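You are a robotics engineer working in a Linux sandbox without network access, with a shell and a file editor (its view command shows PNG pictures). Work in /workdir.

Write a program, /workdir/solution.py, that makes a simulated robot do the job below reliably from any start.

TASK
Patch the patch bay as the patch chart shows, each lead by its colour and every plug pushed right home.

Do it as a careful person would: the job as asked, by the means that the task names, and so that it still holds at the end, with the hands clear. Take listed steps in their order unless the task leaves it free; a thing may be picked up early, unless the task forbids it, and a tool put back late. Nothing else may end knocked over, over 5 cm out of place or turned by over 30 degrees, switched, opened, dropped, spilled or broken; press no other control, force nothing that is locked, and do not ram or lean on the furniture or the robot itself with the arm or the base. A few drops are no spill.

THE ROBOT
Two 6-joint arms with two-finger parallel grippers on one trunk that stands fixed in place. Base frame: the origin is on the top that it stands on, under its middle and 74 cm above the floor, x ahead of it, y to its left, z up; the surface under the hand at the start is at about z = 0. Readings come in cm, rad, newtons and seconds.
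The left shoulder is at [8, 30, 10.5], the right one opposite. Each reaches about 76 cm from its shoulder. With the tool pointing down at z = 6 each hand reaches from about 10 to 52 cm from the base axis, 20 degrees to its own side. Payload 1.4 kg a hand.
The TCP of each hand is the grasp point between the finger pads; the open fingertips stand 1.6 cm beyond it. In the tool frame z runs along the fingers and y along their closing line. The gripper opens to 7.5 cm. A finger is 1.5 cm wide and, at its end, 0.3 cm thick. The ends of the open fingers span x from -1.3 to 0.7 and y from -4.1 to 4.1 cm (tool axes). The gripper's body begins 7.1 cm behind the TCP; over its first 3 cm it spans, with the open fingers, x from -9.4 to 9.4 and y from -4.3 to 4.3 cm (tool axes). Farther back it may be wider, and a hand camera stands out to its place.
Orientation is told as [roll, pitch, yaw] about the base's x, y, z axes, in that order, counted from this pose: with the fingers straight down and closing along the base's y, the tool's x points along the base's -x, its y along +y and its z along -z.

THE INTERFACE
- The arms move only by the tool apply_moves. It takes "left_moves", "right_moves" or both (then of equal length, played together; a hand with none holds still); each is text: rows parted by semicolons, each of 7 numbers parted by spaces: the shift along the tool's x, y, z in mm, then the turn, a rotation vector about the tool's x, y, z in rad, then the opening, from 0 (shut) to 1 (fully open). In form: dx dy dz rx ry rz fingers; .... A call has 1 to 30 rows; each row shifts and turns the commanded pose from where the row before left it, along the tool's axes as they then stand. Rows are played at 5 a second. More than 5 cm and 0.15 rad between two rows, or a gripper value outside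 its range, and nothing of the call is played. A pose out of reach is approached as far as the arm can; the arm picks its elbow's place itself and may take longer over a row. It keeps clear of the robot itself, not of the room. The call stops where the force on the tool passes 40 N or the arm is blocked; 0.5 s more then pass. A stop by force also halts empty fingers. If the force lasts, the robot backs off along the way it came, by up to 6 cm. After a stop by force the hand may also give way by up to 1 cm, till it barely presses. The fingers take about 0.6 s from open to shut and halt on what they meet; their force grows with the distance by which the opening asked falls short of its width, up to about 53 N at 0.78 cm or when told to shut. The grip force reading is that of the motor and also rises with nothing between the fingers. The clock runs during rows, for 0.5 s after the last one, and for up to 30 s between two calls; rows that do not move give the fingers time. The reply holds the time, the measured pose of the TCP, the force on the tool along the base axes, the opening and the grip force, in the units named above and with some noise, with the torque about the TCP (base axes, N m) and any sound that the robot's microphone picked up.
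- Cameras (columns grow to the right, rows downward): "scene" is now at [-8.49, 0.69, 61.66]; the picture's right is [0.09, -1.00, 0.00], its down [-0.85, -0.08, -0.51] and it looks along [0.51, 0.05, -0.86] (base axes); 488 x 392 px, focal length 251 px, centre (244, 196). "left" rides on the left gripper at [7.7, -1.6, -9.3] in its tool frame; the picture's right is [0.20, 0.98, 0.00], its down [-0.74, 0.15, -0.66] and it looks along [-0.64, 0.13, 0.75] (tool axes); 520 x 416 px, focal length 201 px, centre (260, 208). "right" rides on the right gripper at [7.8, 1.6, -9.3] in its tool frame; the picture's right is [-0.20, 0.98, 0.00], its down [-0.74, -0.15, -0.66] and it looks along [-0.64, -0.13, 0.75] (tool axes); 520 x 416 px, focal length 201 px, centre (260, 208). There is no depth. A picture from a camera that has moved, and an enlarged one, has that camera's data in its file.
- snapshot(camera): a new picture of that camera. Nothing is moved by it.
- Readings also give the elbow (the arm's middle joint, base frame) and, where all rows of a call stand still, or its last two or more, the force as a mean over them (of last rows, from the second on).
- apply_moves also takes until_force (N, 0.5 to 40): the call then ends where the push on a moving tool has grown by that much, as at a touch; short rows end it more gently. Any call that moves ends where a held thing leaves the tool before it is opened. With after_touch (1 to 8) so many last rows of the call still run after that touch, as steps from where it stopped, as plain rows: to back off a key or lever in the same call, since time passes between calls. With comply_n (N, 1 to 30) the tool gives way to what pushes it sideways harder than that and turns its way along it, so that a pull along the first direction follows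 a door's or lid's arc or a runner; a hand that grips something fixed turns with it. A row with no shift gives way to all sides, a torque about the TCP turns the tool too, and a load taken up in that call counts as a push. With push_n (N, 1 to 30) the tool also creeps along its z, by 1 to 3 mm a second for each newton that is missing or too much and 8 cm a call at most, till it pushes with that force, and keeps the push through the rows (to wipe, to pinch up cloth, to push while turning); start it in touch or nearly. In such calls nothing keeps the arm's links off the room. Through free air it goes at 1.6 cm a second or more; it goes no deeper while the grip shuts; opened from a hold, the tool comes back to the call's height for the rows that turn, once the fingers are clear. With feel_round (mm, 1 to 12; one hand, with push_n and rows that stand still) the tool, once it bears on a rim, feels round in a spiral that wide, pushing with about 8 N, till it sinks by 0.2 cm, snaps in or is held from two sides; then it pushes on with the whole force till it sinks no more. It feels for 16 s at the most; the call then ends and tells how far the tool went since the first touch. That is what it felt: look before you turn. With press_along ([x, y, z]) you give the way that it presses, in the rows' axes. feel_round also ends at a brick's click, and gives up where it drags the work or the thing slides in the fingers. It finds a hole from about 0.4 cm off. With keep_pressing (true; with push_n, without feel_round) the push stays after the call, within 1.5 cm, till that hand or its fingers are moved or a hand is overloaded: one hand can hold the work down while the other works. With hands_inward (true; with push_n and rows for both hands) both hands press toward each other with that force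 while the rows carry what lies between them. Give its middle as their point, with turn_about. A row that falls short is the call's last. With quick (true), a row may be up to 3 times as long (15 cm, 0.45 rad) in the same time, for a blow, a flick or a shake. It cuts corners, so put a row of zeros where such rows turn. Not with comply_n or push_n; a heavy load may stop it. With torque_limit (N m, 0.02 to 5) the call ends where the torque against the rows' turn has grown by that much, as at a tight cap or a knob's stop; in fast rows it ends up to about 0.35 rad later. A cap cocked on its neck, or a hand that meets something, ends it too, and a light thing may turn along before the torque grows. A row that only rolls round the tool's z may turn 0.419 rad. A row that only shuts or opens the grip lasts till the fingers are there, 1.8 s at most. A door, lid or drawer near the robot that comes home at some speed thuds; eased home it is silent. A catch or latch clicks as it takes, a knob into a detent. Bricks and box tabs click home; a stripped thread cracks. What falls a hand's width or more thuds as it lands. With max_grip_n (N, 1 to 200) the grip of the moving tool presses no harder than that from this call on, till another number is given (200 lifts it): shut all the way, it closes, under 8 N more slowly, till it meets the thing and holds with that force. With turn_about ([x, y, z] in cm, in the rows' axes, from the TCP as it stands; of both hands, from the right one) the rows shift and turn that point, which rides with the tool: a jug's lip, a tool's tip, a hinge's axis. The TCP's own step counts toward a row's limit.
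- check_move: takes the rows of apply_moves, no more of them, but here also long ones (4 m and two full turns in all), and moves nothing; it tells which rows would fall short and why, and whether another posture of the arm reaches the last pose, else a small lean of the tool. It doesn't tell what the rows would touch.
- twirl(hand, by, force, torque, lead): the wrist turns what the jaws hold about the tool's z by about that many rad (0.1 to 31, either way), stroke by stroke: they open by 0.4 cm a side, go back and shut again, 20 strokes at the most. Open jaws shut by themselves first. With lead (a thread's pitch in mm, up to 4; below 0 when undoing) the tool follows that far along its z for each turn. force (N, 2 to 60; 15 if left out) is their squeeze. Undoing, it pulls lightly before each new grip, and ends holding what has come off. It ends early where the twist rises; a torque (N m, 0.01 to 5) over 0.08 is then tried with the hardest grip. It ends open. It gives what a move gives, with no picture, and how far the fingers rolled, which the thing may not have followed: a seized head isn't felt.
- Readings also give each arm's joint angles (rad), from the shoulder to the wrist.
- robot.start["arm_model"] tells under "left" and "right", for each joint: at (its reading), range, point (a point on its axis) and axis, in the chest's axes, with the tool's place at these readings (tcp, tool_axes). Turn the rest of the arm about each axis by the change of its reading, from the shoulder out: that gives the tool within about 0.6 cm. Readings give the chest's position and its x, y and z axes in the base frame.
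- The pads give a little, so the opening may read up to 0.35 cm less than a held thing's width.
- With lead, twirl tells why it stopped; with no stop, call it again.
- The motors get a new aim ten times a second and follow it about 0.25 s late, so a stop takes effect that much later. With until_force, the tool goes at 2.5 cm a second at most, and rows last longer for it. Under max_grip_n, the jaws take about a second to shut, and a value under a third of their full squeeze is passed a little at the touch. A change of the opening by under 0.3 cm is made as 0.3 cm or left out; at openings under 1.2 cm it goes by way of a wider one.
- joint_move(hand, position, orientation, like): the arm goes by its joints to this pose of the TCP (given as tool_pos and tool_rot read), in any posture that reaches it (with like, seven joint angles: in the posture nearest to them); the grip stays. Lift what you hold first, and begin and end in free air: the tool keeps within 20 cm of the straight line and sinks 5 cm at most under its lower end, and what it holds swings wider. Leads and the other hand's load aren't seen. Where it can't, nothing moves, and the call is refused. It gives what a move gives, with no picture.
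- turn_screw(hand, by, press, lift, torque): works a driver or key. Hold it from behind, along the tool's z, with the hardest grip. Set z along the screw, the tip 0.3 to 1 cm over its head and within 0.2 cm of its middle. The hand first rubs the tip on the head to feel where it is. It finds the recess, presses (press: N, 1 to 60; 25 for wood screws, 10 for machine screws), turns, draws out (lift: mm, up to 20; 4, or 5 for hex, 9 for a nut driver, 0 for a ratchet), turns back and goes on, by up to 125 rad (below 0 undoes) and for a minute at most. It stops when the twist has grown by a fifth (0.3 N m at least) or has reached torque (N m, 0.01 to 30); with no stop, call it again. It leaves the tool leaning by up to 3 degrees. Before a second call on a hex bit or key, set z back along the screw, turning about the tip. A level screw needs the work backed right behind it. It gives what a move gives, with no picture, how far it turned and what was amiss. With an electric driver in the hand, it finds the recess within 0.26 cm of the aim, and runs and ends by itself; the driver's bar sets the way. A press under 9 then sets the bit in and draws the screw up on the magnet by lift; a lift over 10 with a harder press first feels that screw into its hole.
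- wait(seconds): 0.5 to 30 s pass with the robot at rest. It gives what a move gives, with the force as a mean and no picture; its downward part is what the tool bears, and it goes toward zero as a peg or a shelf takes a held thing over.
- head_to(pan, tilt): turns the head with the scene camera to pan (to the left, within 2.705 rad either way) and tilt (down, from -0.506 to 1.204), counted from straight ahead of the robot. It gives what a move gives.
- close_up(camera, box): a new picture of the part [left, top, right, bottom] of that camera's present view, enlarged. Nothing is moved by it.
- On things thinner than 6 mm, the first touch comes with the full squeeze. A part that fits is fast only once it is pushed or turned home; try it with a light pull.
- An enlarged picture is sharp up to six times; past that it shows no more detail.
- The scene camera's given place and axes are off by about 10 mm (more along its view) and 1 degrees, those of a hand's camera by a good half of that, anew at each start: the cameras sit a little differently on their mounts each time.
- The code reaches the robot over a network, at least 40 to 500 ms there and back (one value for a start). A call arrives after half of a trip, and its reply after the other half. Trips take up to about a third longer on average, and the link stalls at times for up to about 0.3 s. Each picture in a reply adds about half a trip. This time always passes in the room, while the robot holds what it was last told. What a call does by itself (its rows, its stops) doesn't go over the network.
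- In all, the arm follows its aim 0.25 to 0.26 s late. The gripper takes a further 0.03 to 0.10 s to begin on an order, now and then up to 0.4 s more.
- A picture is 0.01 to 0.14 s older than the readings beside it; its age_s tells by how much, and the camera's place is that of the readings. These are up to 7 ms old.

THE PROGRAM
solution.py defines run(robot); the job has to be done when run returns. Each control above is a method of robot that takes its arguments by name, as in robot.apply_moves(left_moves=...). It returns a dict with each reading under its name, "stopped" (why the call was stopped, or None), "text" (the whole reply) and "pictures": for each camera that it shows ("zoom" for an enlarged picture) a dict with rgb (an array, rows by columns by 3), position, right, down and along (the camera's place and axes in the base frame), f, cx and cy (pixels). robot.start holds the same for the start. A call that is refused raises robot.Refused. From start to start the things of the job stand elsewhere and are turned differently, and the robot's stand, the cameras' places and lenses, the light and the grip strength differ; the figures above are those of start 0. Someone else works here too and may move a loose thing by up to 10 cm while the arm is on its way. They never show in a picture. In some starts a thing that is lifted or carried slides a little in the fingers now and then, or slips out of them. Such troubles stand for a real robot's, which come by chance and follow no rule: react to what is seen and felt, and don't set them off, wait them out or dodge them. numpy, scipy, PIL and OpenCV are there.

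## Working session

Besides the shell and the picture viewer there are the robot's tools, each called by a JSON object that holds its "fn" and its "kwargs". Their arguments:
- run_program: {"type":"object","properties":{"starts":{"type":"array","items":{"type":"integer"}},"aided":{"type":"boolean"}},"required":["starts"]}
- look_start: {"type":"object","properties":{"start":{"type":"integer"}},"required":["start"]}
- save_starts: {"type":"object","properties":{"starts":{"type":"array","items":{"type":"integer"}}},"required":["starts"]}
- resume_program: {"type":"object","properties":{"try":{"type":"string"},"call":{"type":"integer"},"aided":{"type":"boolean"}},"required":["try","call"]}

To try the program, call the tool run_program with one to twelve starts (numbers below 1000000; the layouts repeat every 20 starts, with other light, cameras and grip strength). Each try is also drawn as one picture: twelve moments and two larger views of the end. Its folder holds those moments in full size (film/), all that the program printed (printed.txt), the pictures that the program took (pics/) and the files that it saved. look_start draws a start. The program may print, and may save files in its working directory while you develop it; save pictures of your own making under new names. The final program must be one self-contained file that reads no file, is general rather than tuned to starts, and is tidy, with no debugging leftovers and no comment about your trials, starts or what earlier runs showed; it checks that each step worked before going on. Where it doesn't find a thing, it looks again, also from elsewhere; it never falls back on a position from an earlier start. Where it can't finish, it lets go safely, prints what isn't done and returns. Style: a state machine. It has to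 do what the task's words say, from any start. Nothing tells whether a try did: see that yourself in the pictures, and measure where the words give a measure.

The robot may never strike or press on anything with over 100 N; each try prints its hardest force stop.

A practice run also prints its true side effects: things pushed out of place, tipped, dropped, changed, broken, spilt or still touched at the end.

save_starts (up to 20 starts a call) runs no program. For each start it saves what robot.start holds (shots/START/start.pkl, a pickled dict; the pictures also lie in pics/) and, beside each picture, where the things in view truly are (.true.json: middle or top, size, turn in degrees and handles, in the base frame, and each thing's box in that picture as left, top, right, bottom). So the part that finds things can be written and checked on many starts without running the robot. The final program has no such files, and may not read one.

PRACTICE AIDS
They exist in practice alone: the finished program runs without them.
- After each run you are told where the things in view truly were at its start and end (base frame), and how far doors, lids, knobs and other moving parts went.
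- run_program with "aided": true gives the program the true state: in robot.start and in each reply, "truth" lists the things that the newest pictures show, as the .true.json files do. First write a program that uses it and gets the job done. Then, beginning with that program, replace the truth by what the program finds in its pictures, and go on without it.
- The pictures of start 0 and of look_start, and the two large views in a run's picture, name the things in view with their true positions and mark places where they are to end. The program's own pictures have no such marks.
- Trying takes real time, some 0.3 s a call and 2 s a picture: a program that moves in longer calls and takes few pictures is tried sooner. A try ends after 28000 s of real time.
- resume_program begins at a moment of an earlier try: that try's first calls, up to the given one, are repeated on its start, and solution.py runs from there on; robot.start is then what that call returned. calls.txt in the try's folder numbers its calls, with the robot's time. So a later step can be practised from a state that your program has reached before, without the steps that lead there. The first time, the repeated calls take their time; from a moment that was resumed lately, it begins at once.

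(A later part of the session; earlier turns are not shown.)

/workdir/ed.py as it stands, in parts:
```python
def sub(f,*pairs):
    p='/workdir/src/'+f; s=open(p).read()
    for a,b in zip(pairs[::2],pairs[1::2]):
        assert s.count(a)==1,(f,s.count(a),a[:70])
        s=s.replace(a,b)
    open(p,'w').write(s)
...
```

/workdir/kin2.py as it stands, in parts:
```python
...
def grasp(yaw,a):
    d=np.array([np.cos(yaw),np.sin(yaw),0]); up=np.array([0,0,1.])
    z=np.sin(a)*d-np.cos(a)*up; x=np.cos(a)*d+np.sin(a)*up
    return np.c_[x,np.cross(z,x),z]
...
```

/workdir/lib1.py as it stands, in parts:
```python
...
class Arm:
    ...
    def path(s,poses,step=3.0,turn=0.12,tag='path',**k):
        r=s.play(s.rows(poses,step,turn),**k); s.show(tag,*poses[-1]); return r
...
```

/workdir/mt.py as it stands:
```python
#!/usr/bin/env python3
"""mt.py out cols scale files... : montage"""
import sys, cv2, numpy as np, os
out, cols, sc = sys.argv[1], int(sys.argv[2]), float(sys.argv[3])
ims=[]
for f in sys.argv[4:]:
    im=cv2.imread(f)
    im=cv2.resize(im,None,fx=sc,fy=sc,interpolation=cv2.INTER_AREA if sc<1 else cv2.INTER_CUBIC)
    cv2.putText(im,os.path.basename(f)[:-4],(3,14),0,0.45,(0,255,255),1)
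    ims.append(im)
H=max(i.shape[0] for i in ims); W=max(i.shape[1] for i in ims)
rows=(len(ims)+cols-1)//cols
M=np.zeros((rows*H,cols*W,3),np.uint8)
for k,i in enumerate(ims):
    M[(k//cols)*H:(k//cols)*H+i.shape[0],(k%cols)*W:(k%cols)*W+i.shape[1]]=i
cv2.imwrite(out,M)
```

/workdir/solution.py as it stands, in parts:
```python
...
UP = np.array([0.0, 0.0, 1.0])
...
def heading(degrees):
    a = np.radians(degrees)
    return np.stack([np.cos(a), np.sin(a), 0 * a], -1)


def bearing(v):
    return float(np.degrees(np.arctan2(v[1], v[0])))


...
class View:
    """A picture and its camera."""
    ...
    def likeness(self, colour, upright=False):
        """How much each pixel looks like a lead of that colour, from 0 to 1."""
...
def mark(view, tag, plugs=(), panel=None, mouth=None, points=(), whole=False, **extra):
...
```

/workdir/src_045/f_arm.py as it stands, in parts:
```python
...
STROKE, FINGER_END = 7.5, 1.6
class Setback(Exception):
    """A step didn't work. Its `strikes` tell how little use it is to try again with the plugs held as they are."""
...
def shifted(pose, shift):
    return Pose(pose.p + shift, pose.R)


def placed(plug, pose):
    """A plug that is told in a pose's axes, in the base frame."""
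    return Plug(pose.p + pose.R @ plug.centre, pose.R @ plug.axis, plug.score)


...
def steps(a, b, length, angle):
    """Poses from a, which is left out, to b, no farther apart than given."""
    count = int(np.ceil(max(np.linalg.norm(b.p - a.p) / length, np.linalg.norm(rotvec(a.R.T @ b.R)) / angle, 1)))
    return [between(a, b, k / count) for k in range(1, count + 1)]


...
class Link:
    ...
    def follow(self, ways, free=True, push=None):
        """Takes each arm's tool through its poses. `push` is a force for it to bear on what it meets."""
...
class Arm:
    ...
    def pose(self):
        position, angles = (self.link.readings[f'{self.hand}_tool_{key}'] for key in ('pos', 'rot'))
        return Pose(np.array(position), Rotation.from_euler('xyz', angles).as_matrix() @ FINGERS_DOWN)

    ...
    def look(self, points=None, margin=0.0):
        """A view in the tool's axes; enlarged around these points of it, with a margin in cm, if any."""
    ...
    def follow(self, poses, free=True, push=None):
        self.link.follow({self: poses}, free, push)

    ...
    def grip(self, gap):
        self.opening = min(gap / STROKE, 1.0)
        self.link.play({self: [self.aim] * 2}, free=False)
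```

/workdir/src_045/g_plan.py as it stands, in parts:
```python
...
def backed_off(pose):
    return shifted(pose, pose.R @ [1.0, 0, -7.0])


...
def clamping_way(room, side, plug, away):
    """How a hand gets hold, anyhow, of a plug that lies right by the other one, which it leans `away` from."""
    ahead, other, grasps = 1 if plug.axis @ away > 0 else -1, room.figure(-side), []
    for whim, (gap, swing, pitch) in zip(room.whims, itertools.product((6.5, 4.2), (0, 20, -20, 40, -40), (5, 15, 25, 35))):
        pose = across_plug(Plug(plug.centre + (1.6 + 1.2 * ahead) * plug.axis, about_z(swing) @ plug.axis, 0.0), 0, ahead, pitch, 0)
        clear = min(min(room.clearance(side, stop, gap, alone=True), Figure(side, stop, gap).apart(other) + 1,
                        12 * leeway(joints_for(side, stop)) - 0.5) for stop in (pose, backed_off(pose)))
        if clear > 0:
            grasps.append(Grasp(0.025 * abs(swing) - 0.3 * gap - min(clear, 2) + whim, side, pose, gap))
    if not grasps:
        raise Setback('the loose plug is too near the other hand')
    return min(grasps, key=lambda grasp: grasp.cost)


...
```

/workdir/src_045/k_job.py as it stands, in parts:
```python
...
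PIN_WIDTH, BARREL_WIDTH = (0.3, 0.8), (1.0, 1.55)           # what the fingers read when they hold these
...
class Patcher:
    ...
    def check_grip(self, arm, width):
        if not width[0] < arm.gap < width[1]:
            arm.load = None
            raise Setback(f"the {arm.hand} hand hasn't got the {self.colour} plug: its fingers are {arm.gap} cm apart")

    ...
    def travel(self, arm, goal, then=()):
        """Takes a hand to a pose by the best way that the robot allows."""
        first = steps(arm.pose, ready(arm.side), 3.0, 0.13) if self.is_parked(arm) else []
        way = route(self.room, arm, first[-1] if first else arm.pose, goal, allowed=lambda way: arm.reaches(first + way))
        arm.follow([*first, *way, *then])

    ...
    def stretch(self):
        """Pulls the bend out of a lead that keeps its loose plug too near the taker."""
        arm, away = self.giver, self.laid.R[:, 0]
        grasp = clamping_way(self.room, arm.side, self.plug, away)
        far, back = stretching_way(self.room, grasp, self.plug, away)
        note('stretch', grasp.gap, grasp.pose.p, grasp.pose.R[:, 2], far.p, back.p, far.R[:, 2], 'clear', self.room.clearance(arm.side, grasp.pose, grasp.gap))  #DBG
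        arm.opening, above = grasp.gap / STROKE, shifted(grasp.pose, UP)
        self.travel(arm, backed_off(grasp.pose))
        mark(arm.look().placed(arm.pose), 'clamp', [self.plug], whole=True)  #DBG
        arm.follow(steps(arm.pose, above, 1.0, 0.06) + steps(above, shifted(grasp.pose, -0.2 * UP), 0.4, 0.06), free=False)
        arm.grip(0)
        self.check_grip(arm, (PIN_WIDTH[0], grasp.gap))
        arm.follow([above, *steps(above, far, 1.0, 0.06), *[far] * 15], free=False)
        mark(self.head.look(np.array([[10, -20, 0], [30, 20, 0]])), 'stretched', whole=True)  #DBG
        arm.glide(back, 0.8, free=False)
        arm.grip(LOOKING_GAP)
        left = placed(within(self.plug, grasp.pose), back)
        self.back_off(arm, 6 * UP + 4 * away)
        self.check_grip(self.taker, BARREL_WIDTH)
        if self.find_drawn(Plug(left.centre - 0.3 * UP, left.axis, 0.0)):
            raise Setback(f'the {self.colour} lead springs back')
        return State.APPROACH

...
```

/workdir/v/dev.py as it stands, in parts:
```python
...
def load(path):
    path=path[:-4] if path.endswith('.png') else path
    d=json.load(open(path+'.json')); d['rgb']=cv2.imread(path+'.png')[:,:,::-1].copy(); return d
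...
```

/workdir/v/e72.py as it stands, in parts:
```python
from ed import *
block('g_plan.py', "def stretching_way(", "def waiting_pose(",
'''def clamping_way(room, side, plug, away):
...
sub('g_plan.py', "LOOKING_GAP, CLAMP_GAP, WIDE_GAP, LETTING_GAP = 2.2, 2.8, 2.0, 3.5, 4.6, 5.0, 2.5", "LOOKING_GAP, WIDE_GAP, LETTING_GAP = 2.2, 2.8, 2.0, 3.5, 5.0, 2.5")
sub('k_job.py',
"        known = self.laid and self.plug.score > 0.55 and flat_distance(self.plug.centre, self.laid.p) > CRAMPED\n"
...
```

View /workdir/v/a.png

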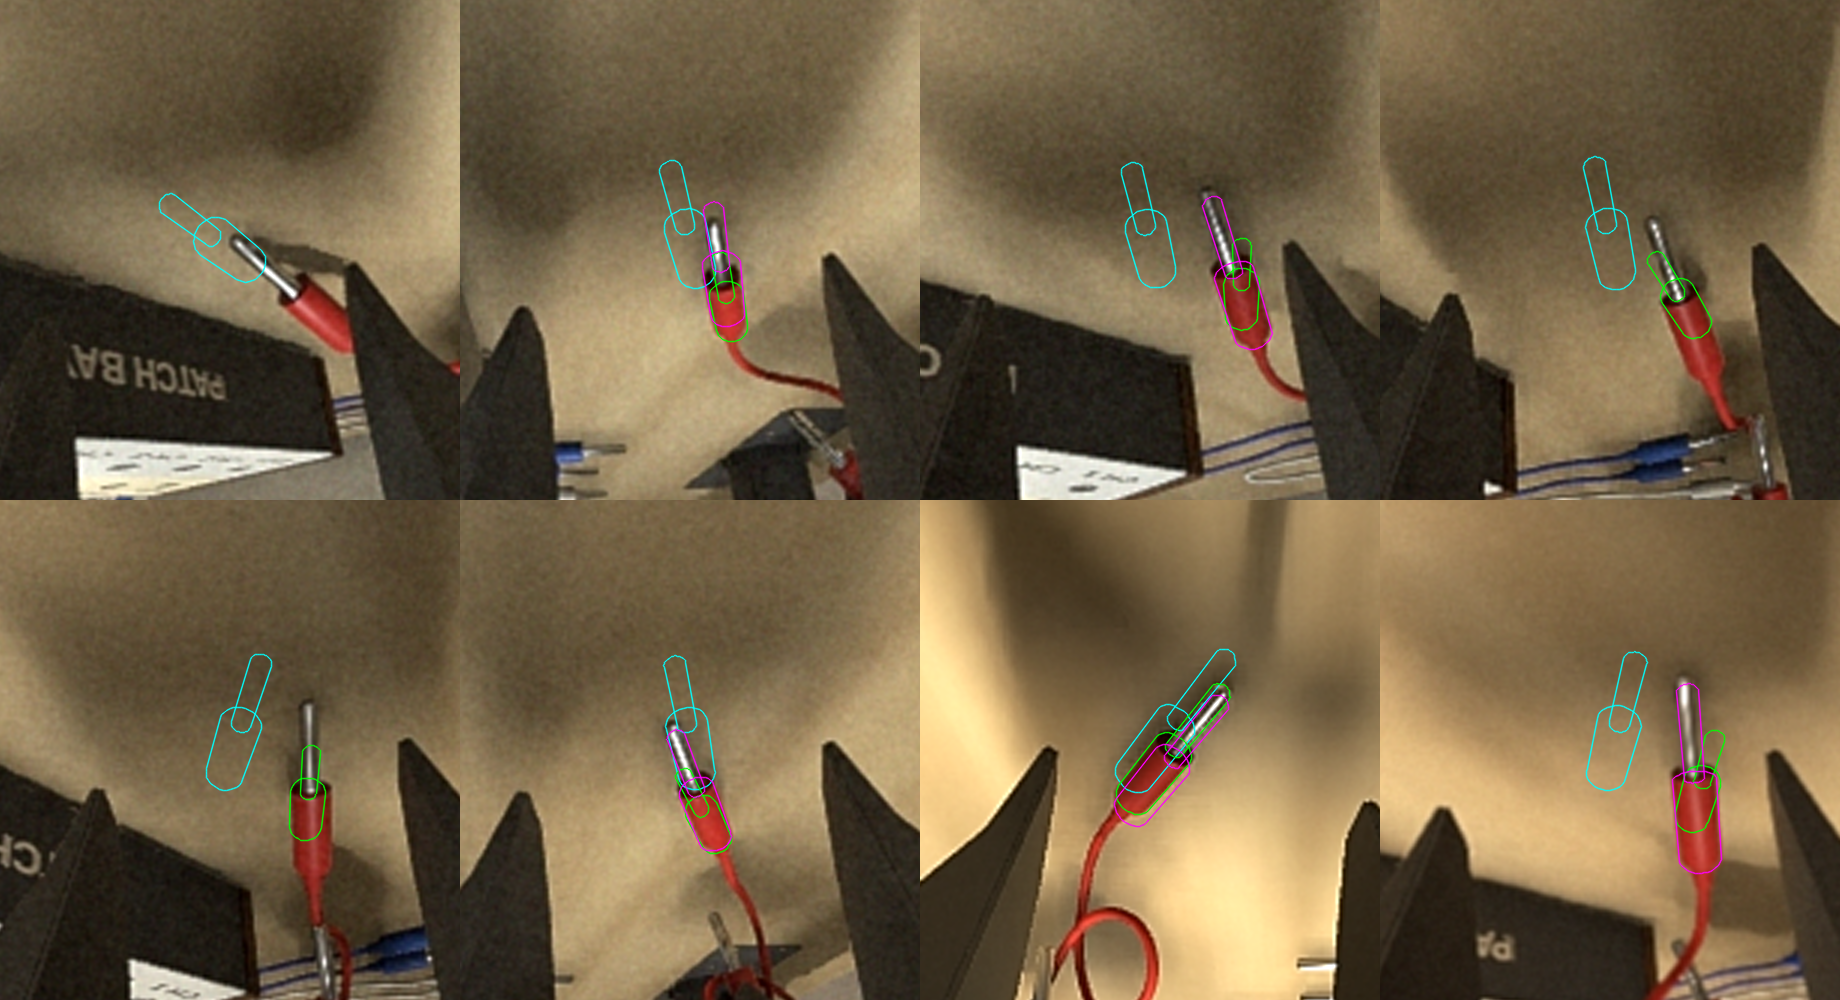

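```bash
cd /workdir && cat > v/e71.py <<'E'
from ed import *
sub('k_job.py', """        arm.opening, above = grasp.gap / STROKE, shifted(grasp.pose, UP)
        self.travel(arm, backed_off(grasp.pose))
        mark(arm.look().placed(arm.pose), 'clamp', [self.plug], whole=True)  #DBG
        arm.follow(steps(arm.pose, above, 1.0, 0.06) + steps(above, shifted(grasp.pose, -0.2 * UP), 0.4, 0.06), free=False)
        arm.grip(0)
        self.check_grip(arm, (PIN_WIDTH[0], grasp.gap))
""", """        arm.opening = grasp.gap / STROKE
        self.travel(arm, backed_off(grasp.pose))
        mark(arm.look().placed(arm.pose), 'clamp', [self.plug], whole=True)  #DBG
        # Such a lead tends to stand its plug on the tip, which is then nearer to the taker than it seems from above.
        for inward in (1.5, 3.5):
            above = shifted(grasp.pose, UP - inward * heading(bearing(grasp.pose.R[:, 0])))
            arm.follow(steps(arm.pose, above, 1.0, 0.06) + steps(above, shifted(above, -1.2 * UP), 0.4, 0.06), free=False)
            arm.grip(0)
            if arm.gap > PIN_WIDTH[0]:
                break
            arm.grip(grasp.gap)
        else:
            raise Setback(f'the {arm.hand} hand misses the loose {self.colour} plug')
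""")
sub('g_plan.py', "raise Setback('the loose plug is too near the other hand')", "raise Setback('the loose plug is too near the other hand', 2)")
E
PYTHONPATH=. python3 v/e71.py && ./build.sh final && cp solution.py v/final_try.py && sed -n 1,253p src/f_arm.py
```

```text
# ---------------------------------------------------------------- the arms

FINGERS_DOWN = np.diag([-1.0, 1.0, -1.0])
SHOULDER, SHOULDER_OFFSET = np.array([6.0, 30.0, 10.5]), 2.0
UPPER_ARM, FOREARM, FOREARM_BEND = 26.4, np.hypot(24.5, 6.0), np.arctan2(6.0, 24.5)
WRIST, WRIST_MOTOR = 7.4, 6.8
TCP_FROM_WRIST = np.array([4.395, 0.0, 16.63])
LOWEST = np.array([-2.583, -1.536, 0.035, -1.536, 0.035, -2.059])
HIGHEST = np.array([3.019, 2.059, 3.054, 1.536, 3.107, 2.059])
SLACK = np.array([4.5, 13, 10, 8, 8, 8]) / 1000        # how far friction keeps a joint behind its aim, rad
STIFFNESS = np.array([80, 80, 80, 10, 10, 10])         # N m / rad
STROKE, FINGER_END = 7.5, 1.6


class Setback(Exception):
    """A step didn't work. Its `strikes` tell how little use it is to try again with the plugs held as they are."""

    def __init__(self, message, strikes=1):
        super().__init__(message)
        self.strikes = strikes


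class Snag(Setback):
    """A hand is held back on its way."""


def tool_axes(yaw, pitch):
    """Fingers that point along a bearing, `pitch` degrees up from straight down."""
    return about_z(yaw) @ turn([0, -np.radians(pitch), 0]) @ FINGERS_DOWN


def shifted(pose, shift):
    return Pose(pose.p + shift, pose.R)


def placed(plug, pose):
    """A plug that is told in a pose's axes, in the base frame."""
    return Plug(pose.p + pose.R @ plug.centre, pose.R @ plug.axis, plug.score)


def within(plug, pose):
    return Plug((plug.centre - pose.p) @ pose.R, plug.axis @ pose.R, plug.score)


def between(a, b, share):
    return Pose(a.p + share * (b.p - a.p), a.R @ turn(share * rotvec(a.R.T @ b.R)))


def steps(a, b, length, angle):
    """Poses from a, which is left out, to b, no farther apart than given."""
    count = int(np.ceil(max(np.linalg.norm(b.p - a.p) / length, np.linalg.norm(rotvec(a.R.T @ b.R)) / angle, 1)))
    return [between(a, b, k / count) for k in range(1, count + 1)]


def joints_for(side, pose):
    """Joint angles for a pose of the left (1) or right (-1) tool; those of the stretched arm if it is too far."""
    x, z = pose.R[:, 0], pose.R[:, 2]
    wrist = pose.p - pose.R @ TCP_FROM_WRIST - SHOULDER * [1, side, 1]
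    azimuth = np.arctan2(wrist[1], wrist[0])
    out = np.array([np.cos(azimuth), np.sin(azimuth), 0])
    dip = np.arctan2(-z[2], z @ out)
    r, h = wrist @ out - SHOULDER_OFFSET - WRIST * np.cos(dip), wrist[2] + WRIST * np.sin(dip)
    span = np.hypot(r, h)
    rise = np.arctan2(h, r) + np.arccos(min((span ** 2 + UPPER_ARM ** 2 - FOREARM ** 2) / (2 * span * UPPER_ARM), 1))
    fore = FOREARM_BEND - np.arctan2(h - UPPER_ARM * np.sin(rise), r - UPPER_ARM * np.cos(rise))
    under = -np.sin(dip) * out - np.cos(dip) * UP
    roll = np.arctan2(-pose.R[:, 1] @ under, x @ under)
    swing = np.arcsin(np.clip(z[1] * out[0] - z[0] * out[1], -1, 1))
    return np.array([-side * azimuth, np.pi / 2 - rise, fore + rise, dip - fore, np.pi / 2 + side * swing, -side * roll])


def leeway(q):
    """How far the joints stay from their ends and the elbow from being stretched, in rad."""
    return min((q - LOWEST).min(), (HIGHEST - q).min(), q[2] - FOREARM_BEND - 0.3)


def links(side, q):
    """The places of the elbow, the forearm's end, the wrist and its motor, and the tool's pose, at these joint angles."""
    out = np.array([np.cos(q[0]), -side * np.sin(q[0]), 0])

    def ray(rise):
        return np.cos(rise) * out + np.sin(rise) * UP

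    fore = q[1] + q[2] - np.pi / 2
    dip, swing, roll = fore + q[3], side * (q[4] - np.pi / 2), -side * q[5]
    elbow = SHOULDER * [1, side, 1] + SHOULDER_OFFSET * out + UPPER_ARM * ray(np.pi / 2 - q[1])
    end = elbow + FOREARM * ray(FOREARM_BEND - fore)
    wrist = end + WRIST * ray(-dip)
    z = np.cos(swing) * ray(-dip) + np.sin(swing) * np.array([-out[1], out[0], 0])
    under = ray(-dip - np.pi / 2)
    x = np.cos(roll) * under + np.sin(roll) * np.cross(z, under)
    axes = np.column_stack([x, np.cross(z, x), z])
    return (elbow, end, wrist, wrist - WRIST_MOTOR * under), Pose(wrist + axes @ TCP_FROM_WRIST, axes)


def pose_at(side, q):
    return links(side, np.clip(q, LOWEST + 0.005, HIGHEST - 0.005))[1]


def eased(side, pose):
    """The pose, leaned toward or away from the shoulder as little as it takes to be within reach."""
    level = unit(np.cross(UP, pose.p - SHOULDER * [1, side, 1]))
    leaned = (Pose(pose.p, turn(np.radians(a) * level) @ pose.R) for a in sorted(range(-45, 46, 3), key=abs))
    return next((other for other in leaned if leeway(joints_for(side, other)) > 0.04), pose)


class Link:
    """The robot, its latest readings and the moves of one arm or both."""

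    def __init__(self, robot):
        self.robot, self.readings = robot, robot.start
        self.snapped = False   # whether a snap has been heard since this was last cleared
        # What a step may raise when it fails, or when a picture makes no sense.
        self.troubles = (Setback, robot.Refused, ValueError, cv2.error)

    def listen(self, reply):
        self.snapped |= 'snap' in re.findall(r'\w+', reply['text'])
        return reply

    def play(self, moves, free=True):
        """Sends each arm through its aims, one a row. Unless the way should be free, it just ends where the arm can't go on."""
        moves = {arm: [aim for a, b in zip([arm.aim, *aims], aims) for aim in steps(a, b, 4.8, 0.145)]
                 for arm, aims in moves.items()}
        count = max(len(aims) for aims in moves.values())
        for first in range(0, count, 30):
            parts = {arm: (aims + aims[-1:] * count)[first:min(first + 30, count)] for arm, aims in moves.items()}
            self.readings = self.listen(self.robot.apply_moves(**{arm.key: arm.rows(aims) for arm, aims in parts.items()}))
            short = re.search(r'out of reach\D*(\d+)', self.readings['text'])
            stop = self.readings['stopped'] or ('out of reach' if short else '')
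            for arm, aims in parts.items():
                arm.aim = aims[-1]
                note_move(arm, self.readings)  #DBG
                if stop:
                    arm.aim = aims[:int(short[1])][-1] if short and not free else arm.pose
            if not free and (short or 'force' in stop):
                return
            if stop:
                raise Setback(f'a move was cut short: {stop}')

    def follow(self, ways, free=True, push=None):
        """Takes each arm's tool through its poses. `push` is a force for it to bear on what it meets."""
        self.play({arm: arm.aims(poses, push) for arm, poses in ways.items()}, free)
        for arm in ways if free else ():
            if np.linalg.norm(arm.aim.p - arm.pose.p) > 4.5:
                arm.relax()
                raise Snag(f'something holds the {arm.hand} hand back', 2)
            q = joints_for(arm.side, arm.pose)
            lag = np.clip(joints_for(arm.side, arm.aim) - q, -1.3 * SLACK, 1.3 * SLACK)
            arm.aim = links(arm.side, q + lag)[1]

    def picture(self, camera, box=None):
        if box is None:
            return self.listen(self.robot.snapshot(camera=camera))['pictures'][camera]
        return self.listen(self.robot.close_up(camera=camera, box=box))['pictures']['zoom']


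def zoom_box(view, pixels, margin):
    """A box of the picture's shape that holds these pixels, or as many of them as the picture does."""
    low = np.clip(np.min(pixels, axis=0) - margin, 0, view.size)
    high = np.clip(np.max(pixels, axis=0) + margin, 0, view.size)
    half = view.size / 2 * np.clip(np.max((high - low) / view.size), 1 / 6, 1)
    middle = np.clip((low + high) / 2, half, view.size - half)
    return [int(x) for x in (*(middle - half), *(middle + half))]


class Arm:
    """One arm with its camera. Aims lead the wanted poses by the joints' friction and give."""

    def __init__(self, link, hand):
        self.link, self.hand, self.key, self.side = link, hand, f'{hand}_moves', 1 if hand == 'left' else -1
        self.aim, self.opening = self.pose, 1.0
        self.load = None       # the plug in the fingers, in the tool's axes
        picture = link.readings['pictures'][hand]
        self.tone = white_balance(picture)
        self.lens = View(picture).within(self.pose)
        self.mount = np.zeros(3)

    @property
    def pose(self):
        position, angles = (self.link.readings[f'{self.hand}_tool_{key}'] for key in ('pos', 'rot'))
        return Pose(np.array(position), Rotation.from_euler('xyz', angles).as_matrix() @ FINGERS_DOWN)

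    @property
    def gap(self):
        return self.link.readings[f'{self.hand}_finger_gap']

    def look(self, points=None, margin=0.0):
        """A view in the tool's axes; enlarged around these points of it, with a margin in cm, if any."""
        box = None
        if points is not None:
            points = np.atleast_2d(points) - self.mount
            scale = self.lens.f / np.linalg.norm(points[0] - self.lens.eye)
            box = zoom_box(self.lens, self.lens.project(points), margin * scale)
        view = View(self.link.picture(self.hand, box), self.tone)
        view.eye, view.axes = self.lens.eye + self.mount, self.lens.axes
        return view

    def rows(self, aims):
        """The text that takes the commanded pose through these aims."""
        rows = ([*10 * (b.p - a.p) @ a.R, *rotvec(a.R.T @ b.R), self.opening] for a, b in zip([self.aim, *aims], aims))
        return ';'.join(' '.join(f'{x:.5f}' for x in row) for row in rows)

    def reaches(self, poses):
        """Whether the robot lets the tool go through these poses."""
        some = poses[::-1][::-(-len(poses) // 30)][::-1]
        return 'every row is in reach' in self.link.robot.check_move(**{self.key: self.rows(some)})['text']

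    def aims(self, poses, push):
        """What to ask of the arm for the tool to go through these poses."""
        path = np.array([joints_for(self.side, pose) for pose in (self.pose, *poses)])
        aims = []
        for k in range(1, len(path)):
            lead = SLACK * np.tanh((path[min(k + 2, len(path) - 1)] - path[max(k - 3, 0)]) / 0.002)
            if push is not None:
                lead = self.give(path[k], push)
            aims.append(pose_at(self.side, path[k] + lead))
        return aims + aims[-1:]

    def follow(self, poses, free=True, push=None):
        self.link.follow({self: poses}, free, push)

    def give(self, q, force):
        """How far each joint gives way under a force at the TCP."""
        here = links(self.side, q)[1].p
        levers = np.array([links(self.side, q + step)[1].p - here for step in 1e-5 * np.eye(6)]) / 1e-3
        return levers @ force / STIFFNESS

    def glide(self, pose, step=1.5, free=True):
        """A straight move at `step` cm a row."""
        self.follow(steps(self.pose, pose, step, 0.06 * step), free=free)

    def settle(self, pose):
        """A short move that is repeated till the tool is there."""
        for _ in range(4):
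            self.glide(pose, 0.7)
            if np.linalg.norm(self.pose.p - pose.p) < 0.4:
                return

    def swing_to(self, pose):
        """Goes to a pose in any posture that reaches it."""
        angles = Rotation.from_matrix(pose.R @ FINGERS_DOWN).as_euler('xyz')
        self.link.readings = self.link.robot.joint_move(hand=self.hand, position=list(pose.p), orientation=list(angles))
        self.aim = self.pose

    def relax(self):
        """Takes off any push."""
        self.link.play({self: steps(self.aim, self.pose, 2.0, 0.08)}, free=False)

    def grip(self, gap):
        self.opening = min(gap / STROKE, 1.0)
        self.link.play({self: [self.aim] * 2}, free=False)
```

```bash
cd /workdir && cat v/harness1.py; cat build.sh; python3 sm.py 045 2>/dev/null | head -60 | cut -c1-220
```

```text
_CASES = [((33.38, .41, 14.6), ['green']), ((37.94, -.06, 11.5), ['green']), ((31.7, .39, -16.4), ['blue']),
          ((29.21, 1.8, -1.3), ['white']), ((28.92, -2.44, -1.4), ['yellow']), ((37.46, -2.9, -6.6), ['green'])]
_set_up, _recover = Patcher.set_up, Patcher.recover
def _only(self):
    state = _set_up(self)
    here = np.array([*self.room.bay.p[:2], bearing(self.room.bay.R[:, 0])])
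    d, colours = min((np.abs(here - c).max(), col) for c, col in _CASES)
    colours = colours if d < 0.15 else ['red']
    self.chart = {c: self.chart[c] for c in colours}
    return state
def _short(self):
    state = _recover(self)
    return State.DONE if self.link.readings['clock'] > 520 else state
Patcher.set_up, Patcher.recover = _only, _short
#!/bin/bash
cd /workdir
if [ "$1" = final ]; then cat src/[a-k]_*.py | grep -v '#DBG' > solution.py; else cat src/[a-y]_*.py $1 > solution.py; fi
python -m pyflakes solution.py 2>/dev/null; python -c "import solution"
## 045_start108
 t14 #6 red SH
 t47 #11 red OF TA <gap 1.91> <gap 1.68> <stalled> !!#24 TAKE the left hand doesn't get round the red plug OF TA DR !!#29 DRAW a move was cut short: stopped in row 11 (left hand): the force on the tool passed its l DR !!
 t341 #47 red !!#48 APPROACH the red plug isn't where it was seen <recover lay_down something holds the left hand back>
 t384 #52 red OF TA DR !!#61 STRETCH the loose plug is too near the other hand DR !!#65 STRETCH the loose plug is too near the other hand DR !!#69 STRETCH the loose plug is too near the other hand DR !!#73 STRETCH the lo
 seated 0
## 045_start128
 t15 #6 red SH
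 t50 #11 red OF TA DR
 t140 #25 red AI00#32 EN.... PR 14:1.95 18s:3.03 OK 3.04 OF TA AI12#47 EN..... PR 14:2.02 18s:3.03 OK 3.04
 seated 2
## 045_start136
 t14 #6 yellow OF TA DR
 t85 #15 yellow AI02#20 EN.... PR 14:2.46 18s:3.01 OK 3.03 OF TA AI14#35 EN.... PR 14:2.01 18s:3.02 OK 3.01
 seated 2
## 045_start148
 t12 #6 red OF TA DR !!#16 STRETCH the loose plug is too near the other hand DR !!#20 STRETCH the loose plug is too near the other hand DR !!#24 STRETCH the loose plug is too near the other hand DR !!#28 STRETCH the loos
 t208 #36 red OF TA DR !!#46 STRETCH the loose plug is too near the other hand DR !!#50 STRETCH the loose plug is too near the other hand DR !!#54 STRETCH the loose plug is too near the other hand DR !!#58 STRETCH the lo
 t404 #66 red OF TA DR !!#75 STRETCH the loose plug is too near the other hand DR !!#79 STRETCH the loose plug is too near the other hand DR !!#83 STRETCH the loose plug is too near the other hand
 seated 0
## 045_start168
 t14 #6 red SH
 t46 #11 red OF TA DR !!#22 STRETCH the right hand hasn't got the red plug: its fingers are 0.0 cm apart DR !!#26 STRETCH the loose plug is too near the other hand DR !!#34 STRETCH the red lead springs back DR !!#39 STRE
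 t316 #42 red !!#43 APPROACH the red plug lies where the right hand cannot take it
 t362 #47 red OF TA DR !!#57 STRETCH the loose plug is too near the other hand DR !!#61 STRETCH the loose plug is too near the other hand DR !!#65 STRETCH the loose plug is too near the other hand DR !!#69 STRETCH the lo
 seated 0
## 045_start188
 t13 #6 red OF TA DR
 t111 #22 red AI12#27 EN...... PR 14:1.99 18s:3.00 OK 3.02 OF TA AI00#44 EN....... PR 14:1.98 18s:3.01 OK 2.98
 seated 2
## 045_start208
 t12 #6 red SH
 t39 #11 red OF TA DR
 t116 #25 red !!#25 PICK the red plug lies where the right hand cannot take it DR
 t181 #34 red AI00#39 EN.... PR 14:1.91 18s:3.01 OK 3.01 OF TA AI12#54 EN.... PR 14:1.98 18s:3.01 OK 3.02
 seated 2
```

```bash
cd /workdir && ls runs/045_start148/m*survey.jpg | head -12; ls runs/045_start148/film; sed -n 62,104p runs/045_start148/log.txt | cut -c1-200; sed -n 1,60p src/g_plan.py
```

```text
runs/045_start148/m004_survey.jpg
runs/045_start148/m005_survey.jpg
runs/045_start148/m013_survey.jpg
runs/045_start148/m014_survey.jpg
runs/045_start148/m015_survey.jpg
runs/045_start148/m016_survey.jpg
runs/045_start148/m017_survey.jpg
runs/045_start148/m018_survey.jpg
runs/045_start148/m019_survey.jpg
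runs/045_start148/m020_survey.jpg
runs/045_start148/m021_survey.jpg
runs/045_start148/m022_survey.jpg
00_0s.png
01_14s.png
02_39s.png
03_64s.png
04_92s.png
05_124s.png
06_171s.png
07_220s.png
08_282s.png
09_353s.png
10_443s.png
11_522s.png
held [-0.04 -0.04  0.93] [26.93 -0.15] tip [ 2.04 -0.05  5.03] 0.62 (69 80 91 87 68 60 54 41)
===== DRAW red None 58.80
draw [19.86  3.62 33.6 ] 70 [ 20.   -24.35   7.74] 90 [ 0.    0.71 -0.71] likely [20.  -6.   0.7] False
  mv 62.4 r [19.29  4.5  25.84] lag [0.3  0.11 0.12] F [-1 -3 -5] gap 1.26
  mv 64.4 r [19.69  3.67 33.45] lag [ 0.18  0.14 -0.07] F [ 0 -4 -5] gap 1.26
  mv 67.2 r [19.63  3.49 33.6 ] lag [0.23 0.13 0.  ] F [2 3 3] gap 1.26
  mv 73.8 r [ 19.83 -21.26   7.46] lag [-0.27 -0.14 -0.07] F [0 2 2] gap 1.26
  mv 75.1 r [ 19.85 -24.12   7.52] lag [-0.22 -0.08 -0.03] F [2 2 1] gap 1.26
  pic 13 survey
  pic 14 survey
loose ((r (16.90 -21.50 0.70) 158 0.95))
drawn [ -3.14 -15.54   0.  ] 68 [2.46 3.14 0.  ]
  mv 77.0 r [ 19.68 -24.08   8.94] lag [-0.14  0.15  0.07] F [ 2 -1  1] gap 1.26
  pic 15 survey
  pic 16 survey
loose ((r (18.40 -22.80 0.70) 158 0.93))
drawn [ -1.63 -16.81   0.  ] 68 [1.19 1.63 0.  ]
===== STRETCH red None 77.00
SETBACK STRETCH the loose plug is too near the other hand
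===== RECOVER red None 77.00
  mv 78.3 l [25.77 30.17 32.04] lag [-0.01  0.01  0.01] F [ 0 -2 -2] gap 2.49
  mv 79.0 r [ 19.68 -24.13   8.91] lag [-0.01  0.05  0.02] F [0 1 1] gap 1.26
===== DRAW red None 79.00
draw [21.83 15.52 33.52] 70 [ 22.15 -11.87   7.8 ] 40 [ 0.  0. -1.] likely [ 20.37 -10.81   0.7 ] True
  mv 84.8 r [ 20.43 -14.89  14.68] lag [0.09 0.27 0.14] F [ 0 -3 -3] gap 1.26
  mv 87.2 r [20.53 -5.65 20.25] lag [0.19 0.27 0.15] F [ 0 -4 -4] gap 1.26
  mv 89.5 r [21.12  3.89 26.2 ] lag [0.19 0.43 0.09] F [ 0 -5 -4] gap 1.26
  mv 91.9 r [21.41 13.39 31.7 ] lag [0.09 0.37 0.33] F [ 1 -2 -2] gap 1.26
  mv 93.1 r [21.75 15.6  33.24] lag [0.27 0.34 0.23] F [-1 -2  0] gap 1.26
  mv 95.8 r [21.64 15.47 33.23] lag [0.19 0.05 0.29] F [-1  0 -2] gap 1.26
  mv 102.4 r [ 22.08 -11.57   7.76] lag [ 0.12 -0.26 -0.01] F [-2 -2 -1] gap 1.26
  pic 17 survey
  pic 18 survey
loose ((r (18.50 -11.70 0.70) 120 0.94) (r (25.50 -15.60 0.70) -15 0.48))
drawn [-1.85 -0.88  0.  ] -38 [0.31 3.48 0.  ]
  mv 106.3 r [ 22.15 -11.53   9.28] lag [-0.11 -0.07  0.05] F [2 1 1] gap 1.26
  pic 19 survey
  pic 20 survey
loose ((r (20.10 -11.20 0.70) 180 0.87))
drawn [-0.28 -0.43 -0.  ] 22 [ 0.76  1.92 -0.  ]
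===== STRETCH red None 106.30
SETBACK STRETCH the loose plug is too near the other hand
===== RECOVER red None 106.30
# ---------------------------------------------------------------- planning

PIN_GAP, BARREL_GAP, TIGHT_GAP, LOOKING_GAP, WIDE_GAP, LETTING_GAP = 2.2, 2.8, 2.0, 3.5, 5.0, 2.5
PIN_GRIP = TIP - 0.45                  # where along a plug the TCP stands to take its pin
HOLD = np.array([0.2, 0.0, 0.7])       # the barrel's middle in the hand that plugs it in
HOLD_ANGLE = 30                        # between that hand's fingers and the plug, in degrees
CABLE = 32.0                           # how far a plug has to go to draw all of its lead along
HELD = Plug(HOLD, np.array([np.sin(np.radians(HOLD_ANGLE)), 0, np.cos(np.radians(HOLD_ANGLE))]), 1.0)
BOARD_HALF = 19.5                      # half the width of the chart's board
TETHER = 21.0                          # how far a plug can be taken from its lead's other one
TAUT = 27.0                            # how far it can be before the lead is strained
HANG_Z = 33.0                          # the height from which a lead hangs free
DRAG = 28.0                            # how far its upper plug is then taken aside on the way down
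SPAN = 18.0                            # how far behind that the lower one comes to lie
CRAMPED = 15.0                         # nearer than this, the hand that holds the upper one may be in the way
# How far from there it may land, as (along the lead, across it, turned by), and how much each case counts.
SCATTER, SCATTER_WEIGHTS = np.array([(0, 0, 0), (-2, 5, 20), (-2, -5, -20), (5, 0, 0)]), np.array([0.35, 0.25, 0.25, 0.15])
ARCH = 10.0                            # how high over the panel a patched lead stands
BOOT = 1.4                             # how far a plug is stiff behind its barrel
PUSHES = (14, 18, 20, 22, 24)          # newtons, one for each round of rocking a plug in
WHIMS = 5000                           # the most choices that one decision has
# Balls that the robot keeps its hands out of: the arms' feet and the mast.
TRUNK = np.array([(2.9, y, 3.7, 9.8) for y in (30, -30)] + [(0, 0, z, 4.5) for z in range(4, 45, 4)])
Grasp = namedtuple('Grasp', 'cost side pose gap')
Meeting = namedtuple('Meeting', 'give yaws')


@functools.lru_cache(maxsize=None)
def finger_balls(gap):
    """Balls (x, y, z, radius) that fill the two fingers, in the tool's axes."""
    balls = []
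    for depth in (0.2, 1.0, 2.0, 3.2, 4.5, 6.0, 7.5):
        radius = min(0.15 + 0.12 * depth, 1.0)
        for x in np.linspace(radius - 0.5 - 0.87 * depth, 0.7 - radius, 2 + int(0.6 * depth)):
            balls += [(x, y * (gap / 2 + radius), FINGER_END - depth, radius) for y in (-1, 1)]
    return np.array(balls)


@functools.lru_cache(maxsize=None)
def body_balls(side):
    """The same for the gripper's rail, its motor and its camera."""
    rail = [(x, y, -8.4, 1.3) for x in (-8.1, -5, -2, 1) for y in (-4.3, -1.5, 1.5, 4.3)]
    return np.array(rail + [(-4.4, 0, -12.5, 4.0), (5, -side, -11.5, 1.2), (8.6, -1.7 * side, -10.3, 2.4)])


def plug_balls(plug):
    places = [(TIP - 0.3, PIN_RADIUS), (3.0, PIN_RADIUS), (2.0, PIN_RADIUS)]
    places += [(along, BARREL_RADIUS) for along in (1.0, 0.0, -1.0)]
    return np.array([(*(plug.centre + along * plug.axis), radius) for along, radius in places])


def moved_balls(balls, pose):
    return np.column_stack([pose.p + balls[:, :3] @ pose.R.T, balls[:, 3]])


def lowest(balls):
    return (balls[:, 2] - balls[:, 3]).min()


def apart(balls, others):
```

```bash
cd /workdir && rm -f v/a.png; python3 mt.py v/a.png 4 0.7 runs/045_start148/film/* ; python3 -c "
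import cv2; print(cv2.imread('v/a.png').shape)"
```

```text
(840, 1792, 3)
```

View /workdir/v/a.png

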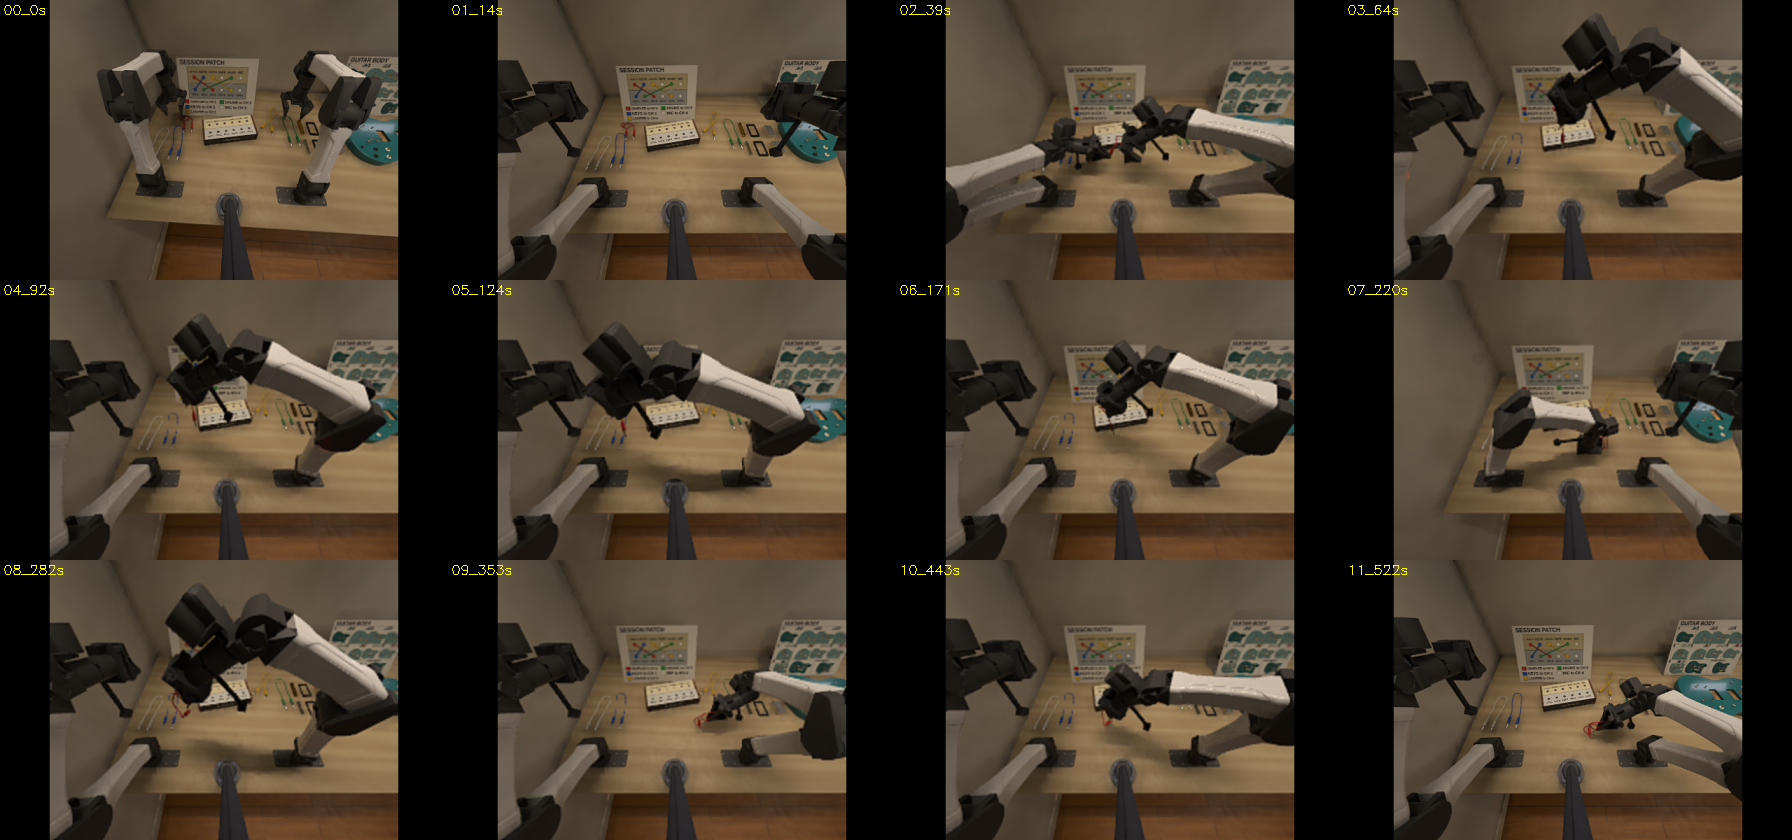

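```bash
cd /workdir && rm -f v/a.png; cat > v/t72.py <<'E'
import sys, glob, pickle, os
sys.path.insert(0,'/workdir'); os.chdir('/tmp')
import solution as S, numpy as np, cv2
tiles=[]
for run,n,c in [(148,14,(20,-20,5)),(148,16,(20,-20,5)),(148,18,(22,-9,5)),(148,20,(22,-9,5)),(148,44,None),(148,46,None),(108,59,None),(108,61,None),(168,55,None),(168,57,None)]:
    f=glob.glob(f'/workdir/runs/045_start{run}/m{n:03d}_*.pkl')[0]
    best=None
    for ff in (f, glob.glob(f'/workdir/runs/045_start{run}/m{n-1:03d}_*.pkl')[0]):
        d=pickle.load(open(ff,'rb')); v=S.View(d,d['tone']); like=v.likeness('red')>0.7
        if best is None or like.sum()>best[0]: best=(like.sum(),v,like)
    _,v,like=best
    ys,xs=np.nonzero(like); x,y=int(np.median(xs)),int(np.median(ys))
    im=cv2.copyMakeBorder(np.clip(v.rgb[:,:,::-1]*1.5,0,255).astype(np.uint8),100,100,100,100,0)
    tiles.append(cv2.resize(im[y+30:y+170,x+30:x+170],None,fx=2.6,fy=2.6,interpolation=cv2.INTER_CUBIC))
fl=[]
for f,(x,y) in [('045_start148/film/03_64s.png',(310,175)),('045_start148/film/04_92s.png',(280,185)),('045_start148/film/05_124s.png',(245,190)),('045_start148/film/08_282s.png',(255,190)),('045_start148/film/11_522s.png',(370,230))]:
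    im=cv2.imread('/workdir/runs/'+f); print(im.shape); s=im.shape[1]/640
    im=np.clip(im*1.5,0,255).astype(np.uint8); x=int(x*s); y=int(y*s); h=int(45*s)
    fl.append(cv2.resize(im[y-h:y+h,x-h:x+h],(364,364),interpolation=cv2.INTER_CUBIC))
cv2.imwrite('/workdir/v/a.png',np.vstack([np.hstack(tiles[:5]),np.hstack(tiles[5:]),np.hstack(fl)]))
E
python3 v/t72.py
```

```text
(400, 640, 3)
(400, 640, 3)
(400, 640, 3)
(400, 640, 3)
(400, 640, 3)
```

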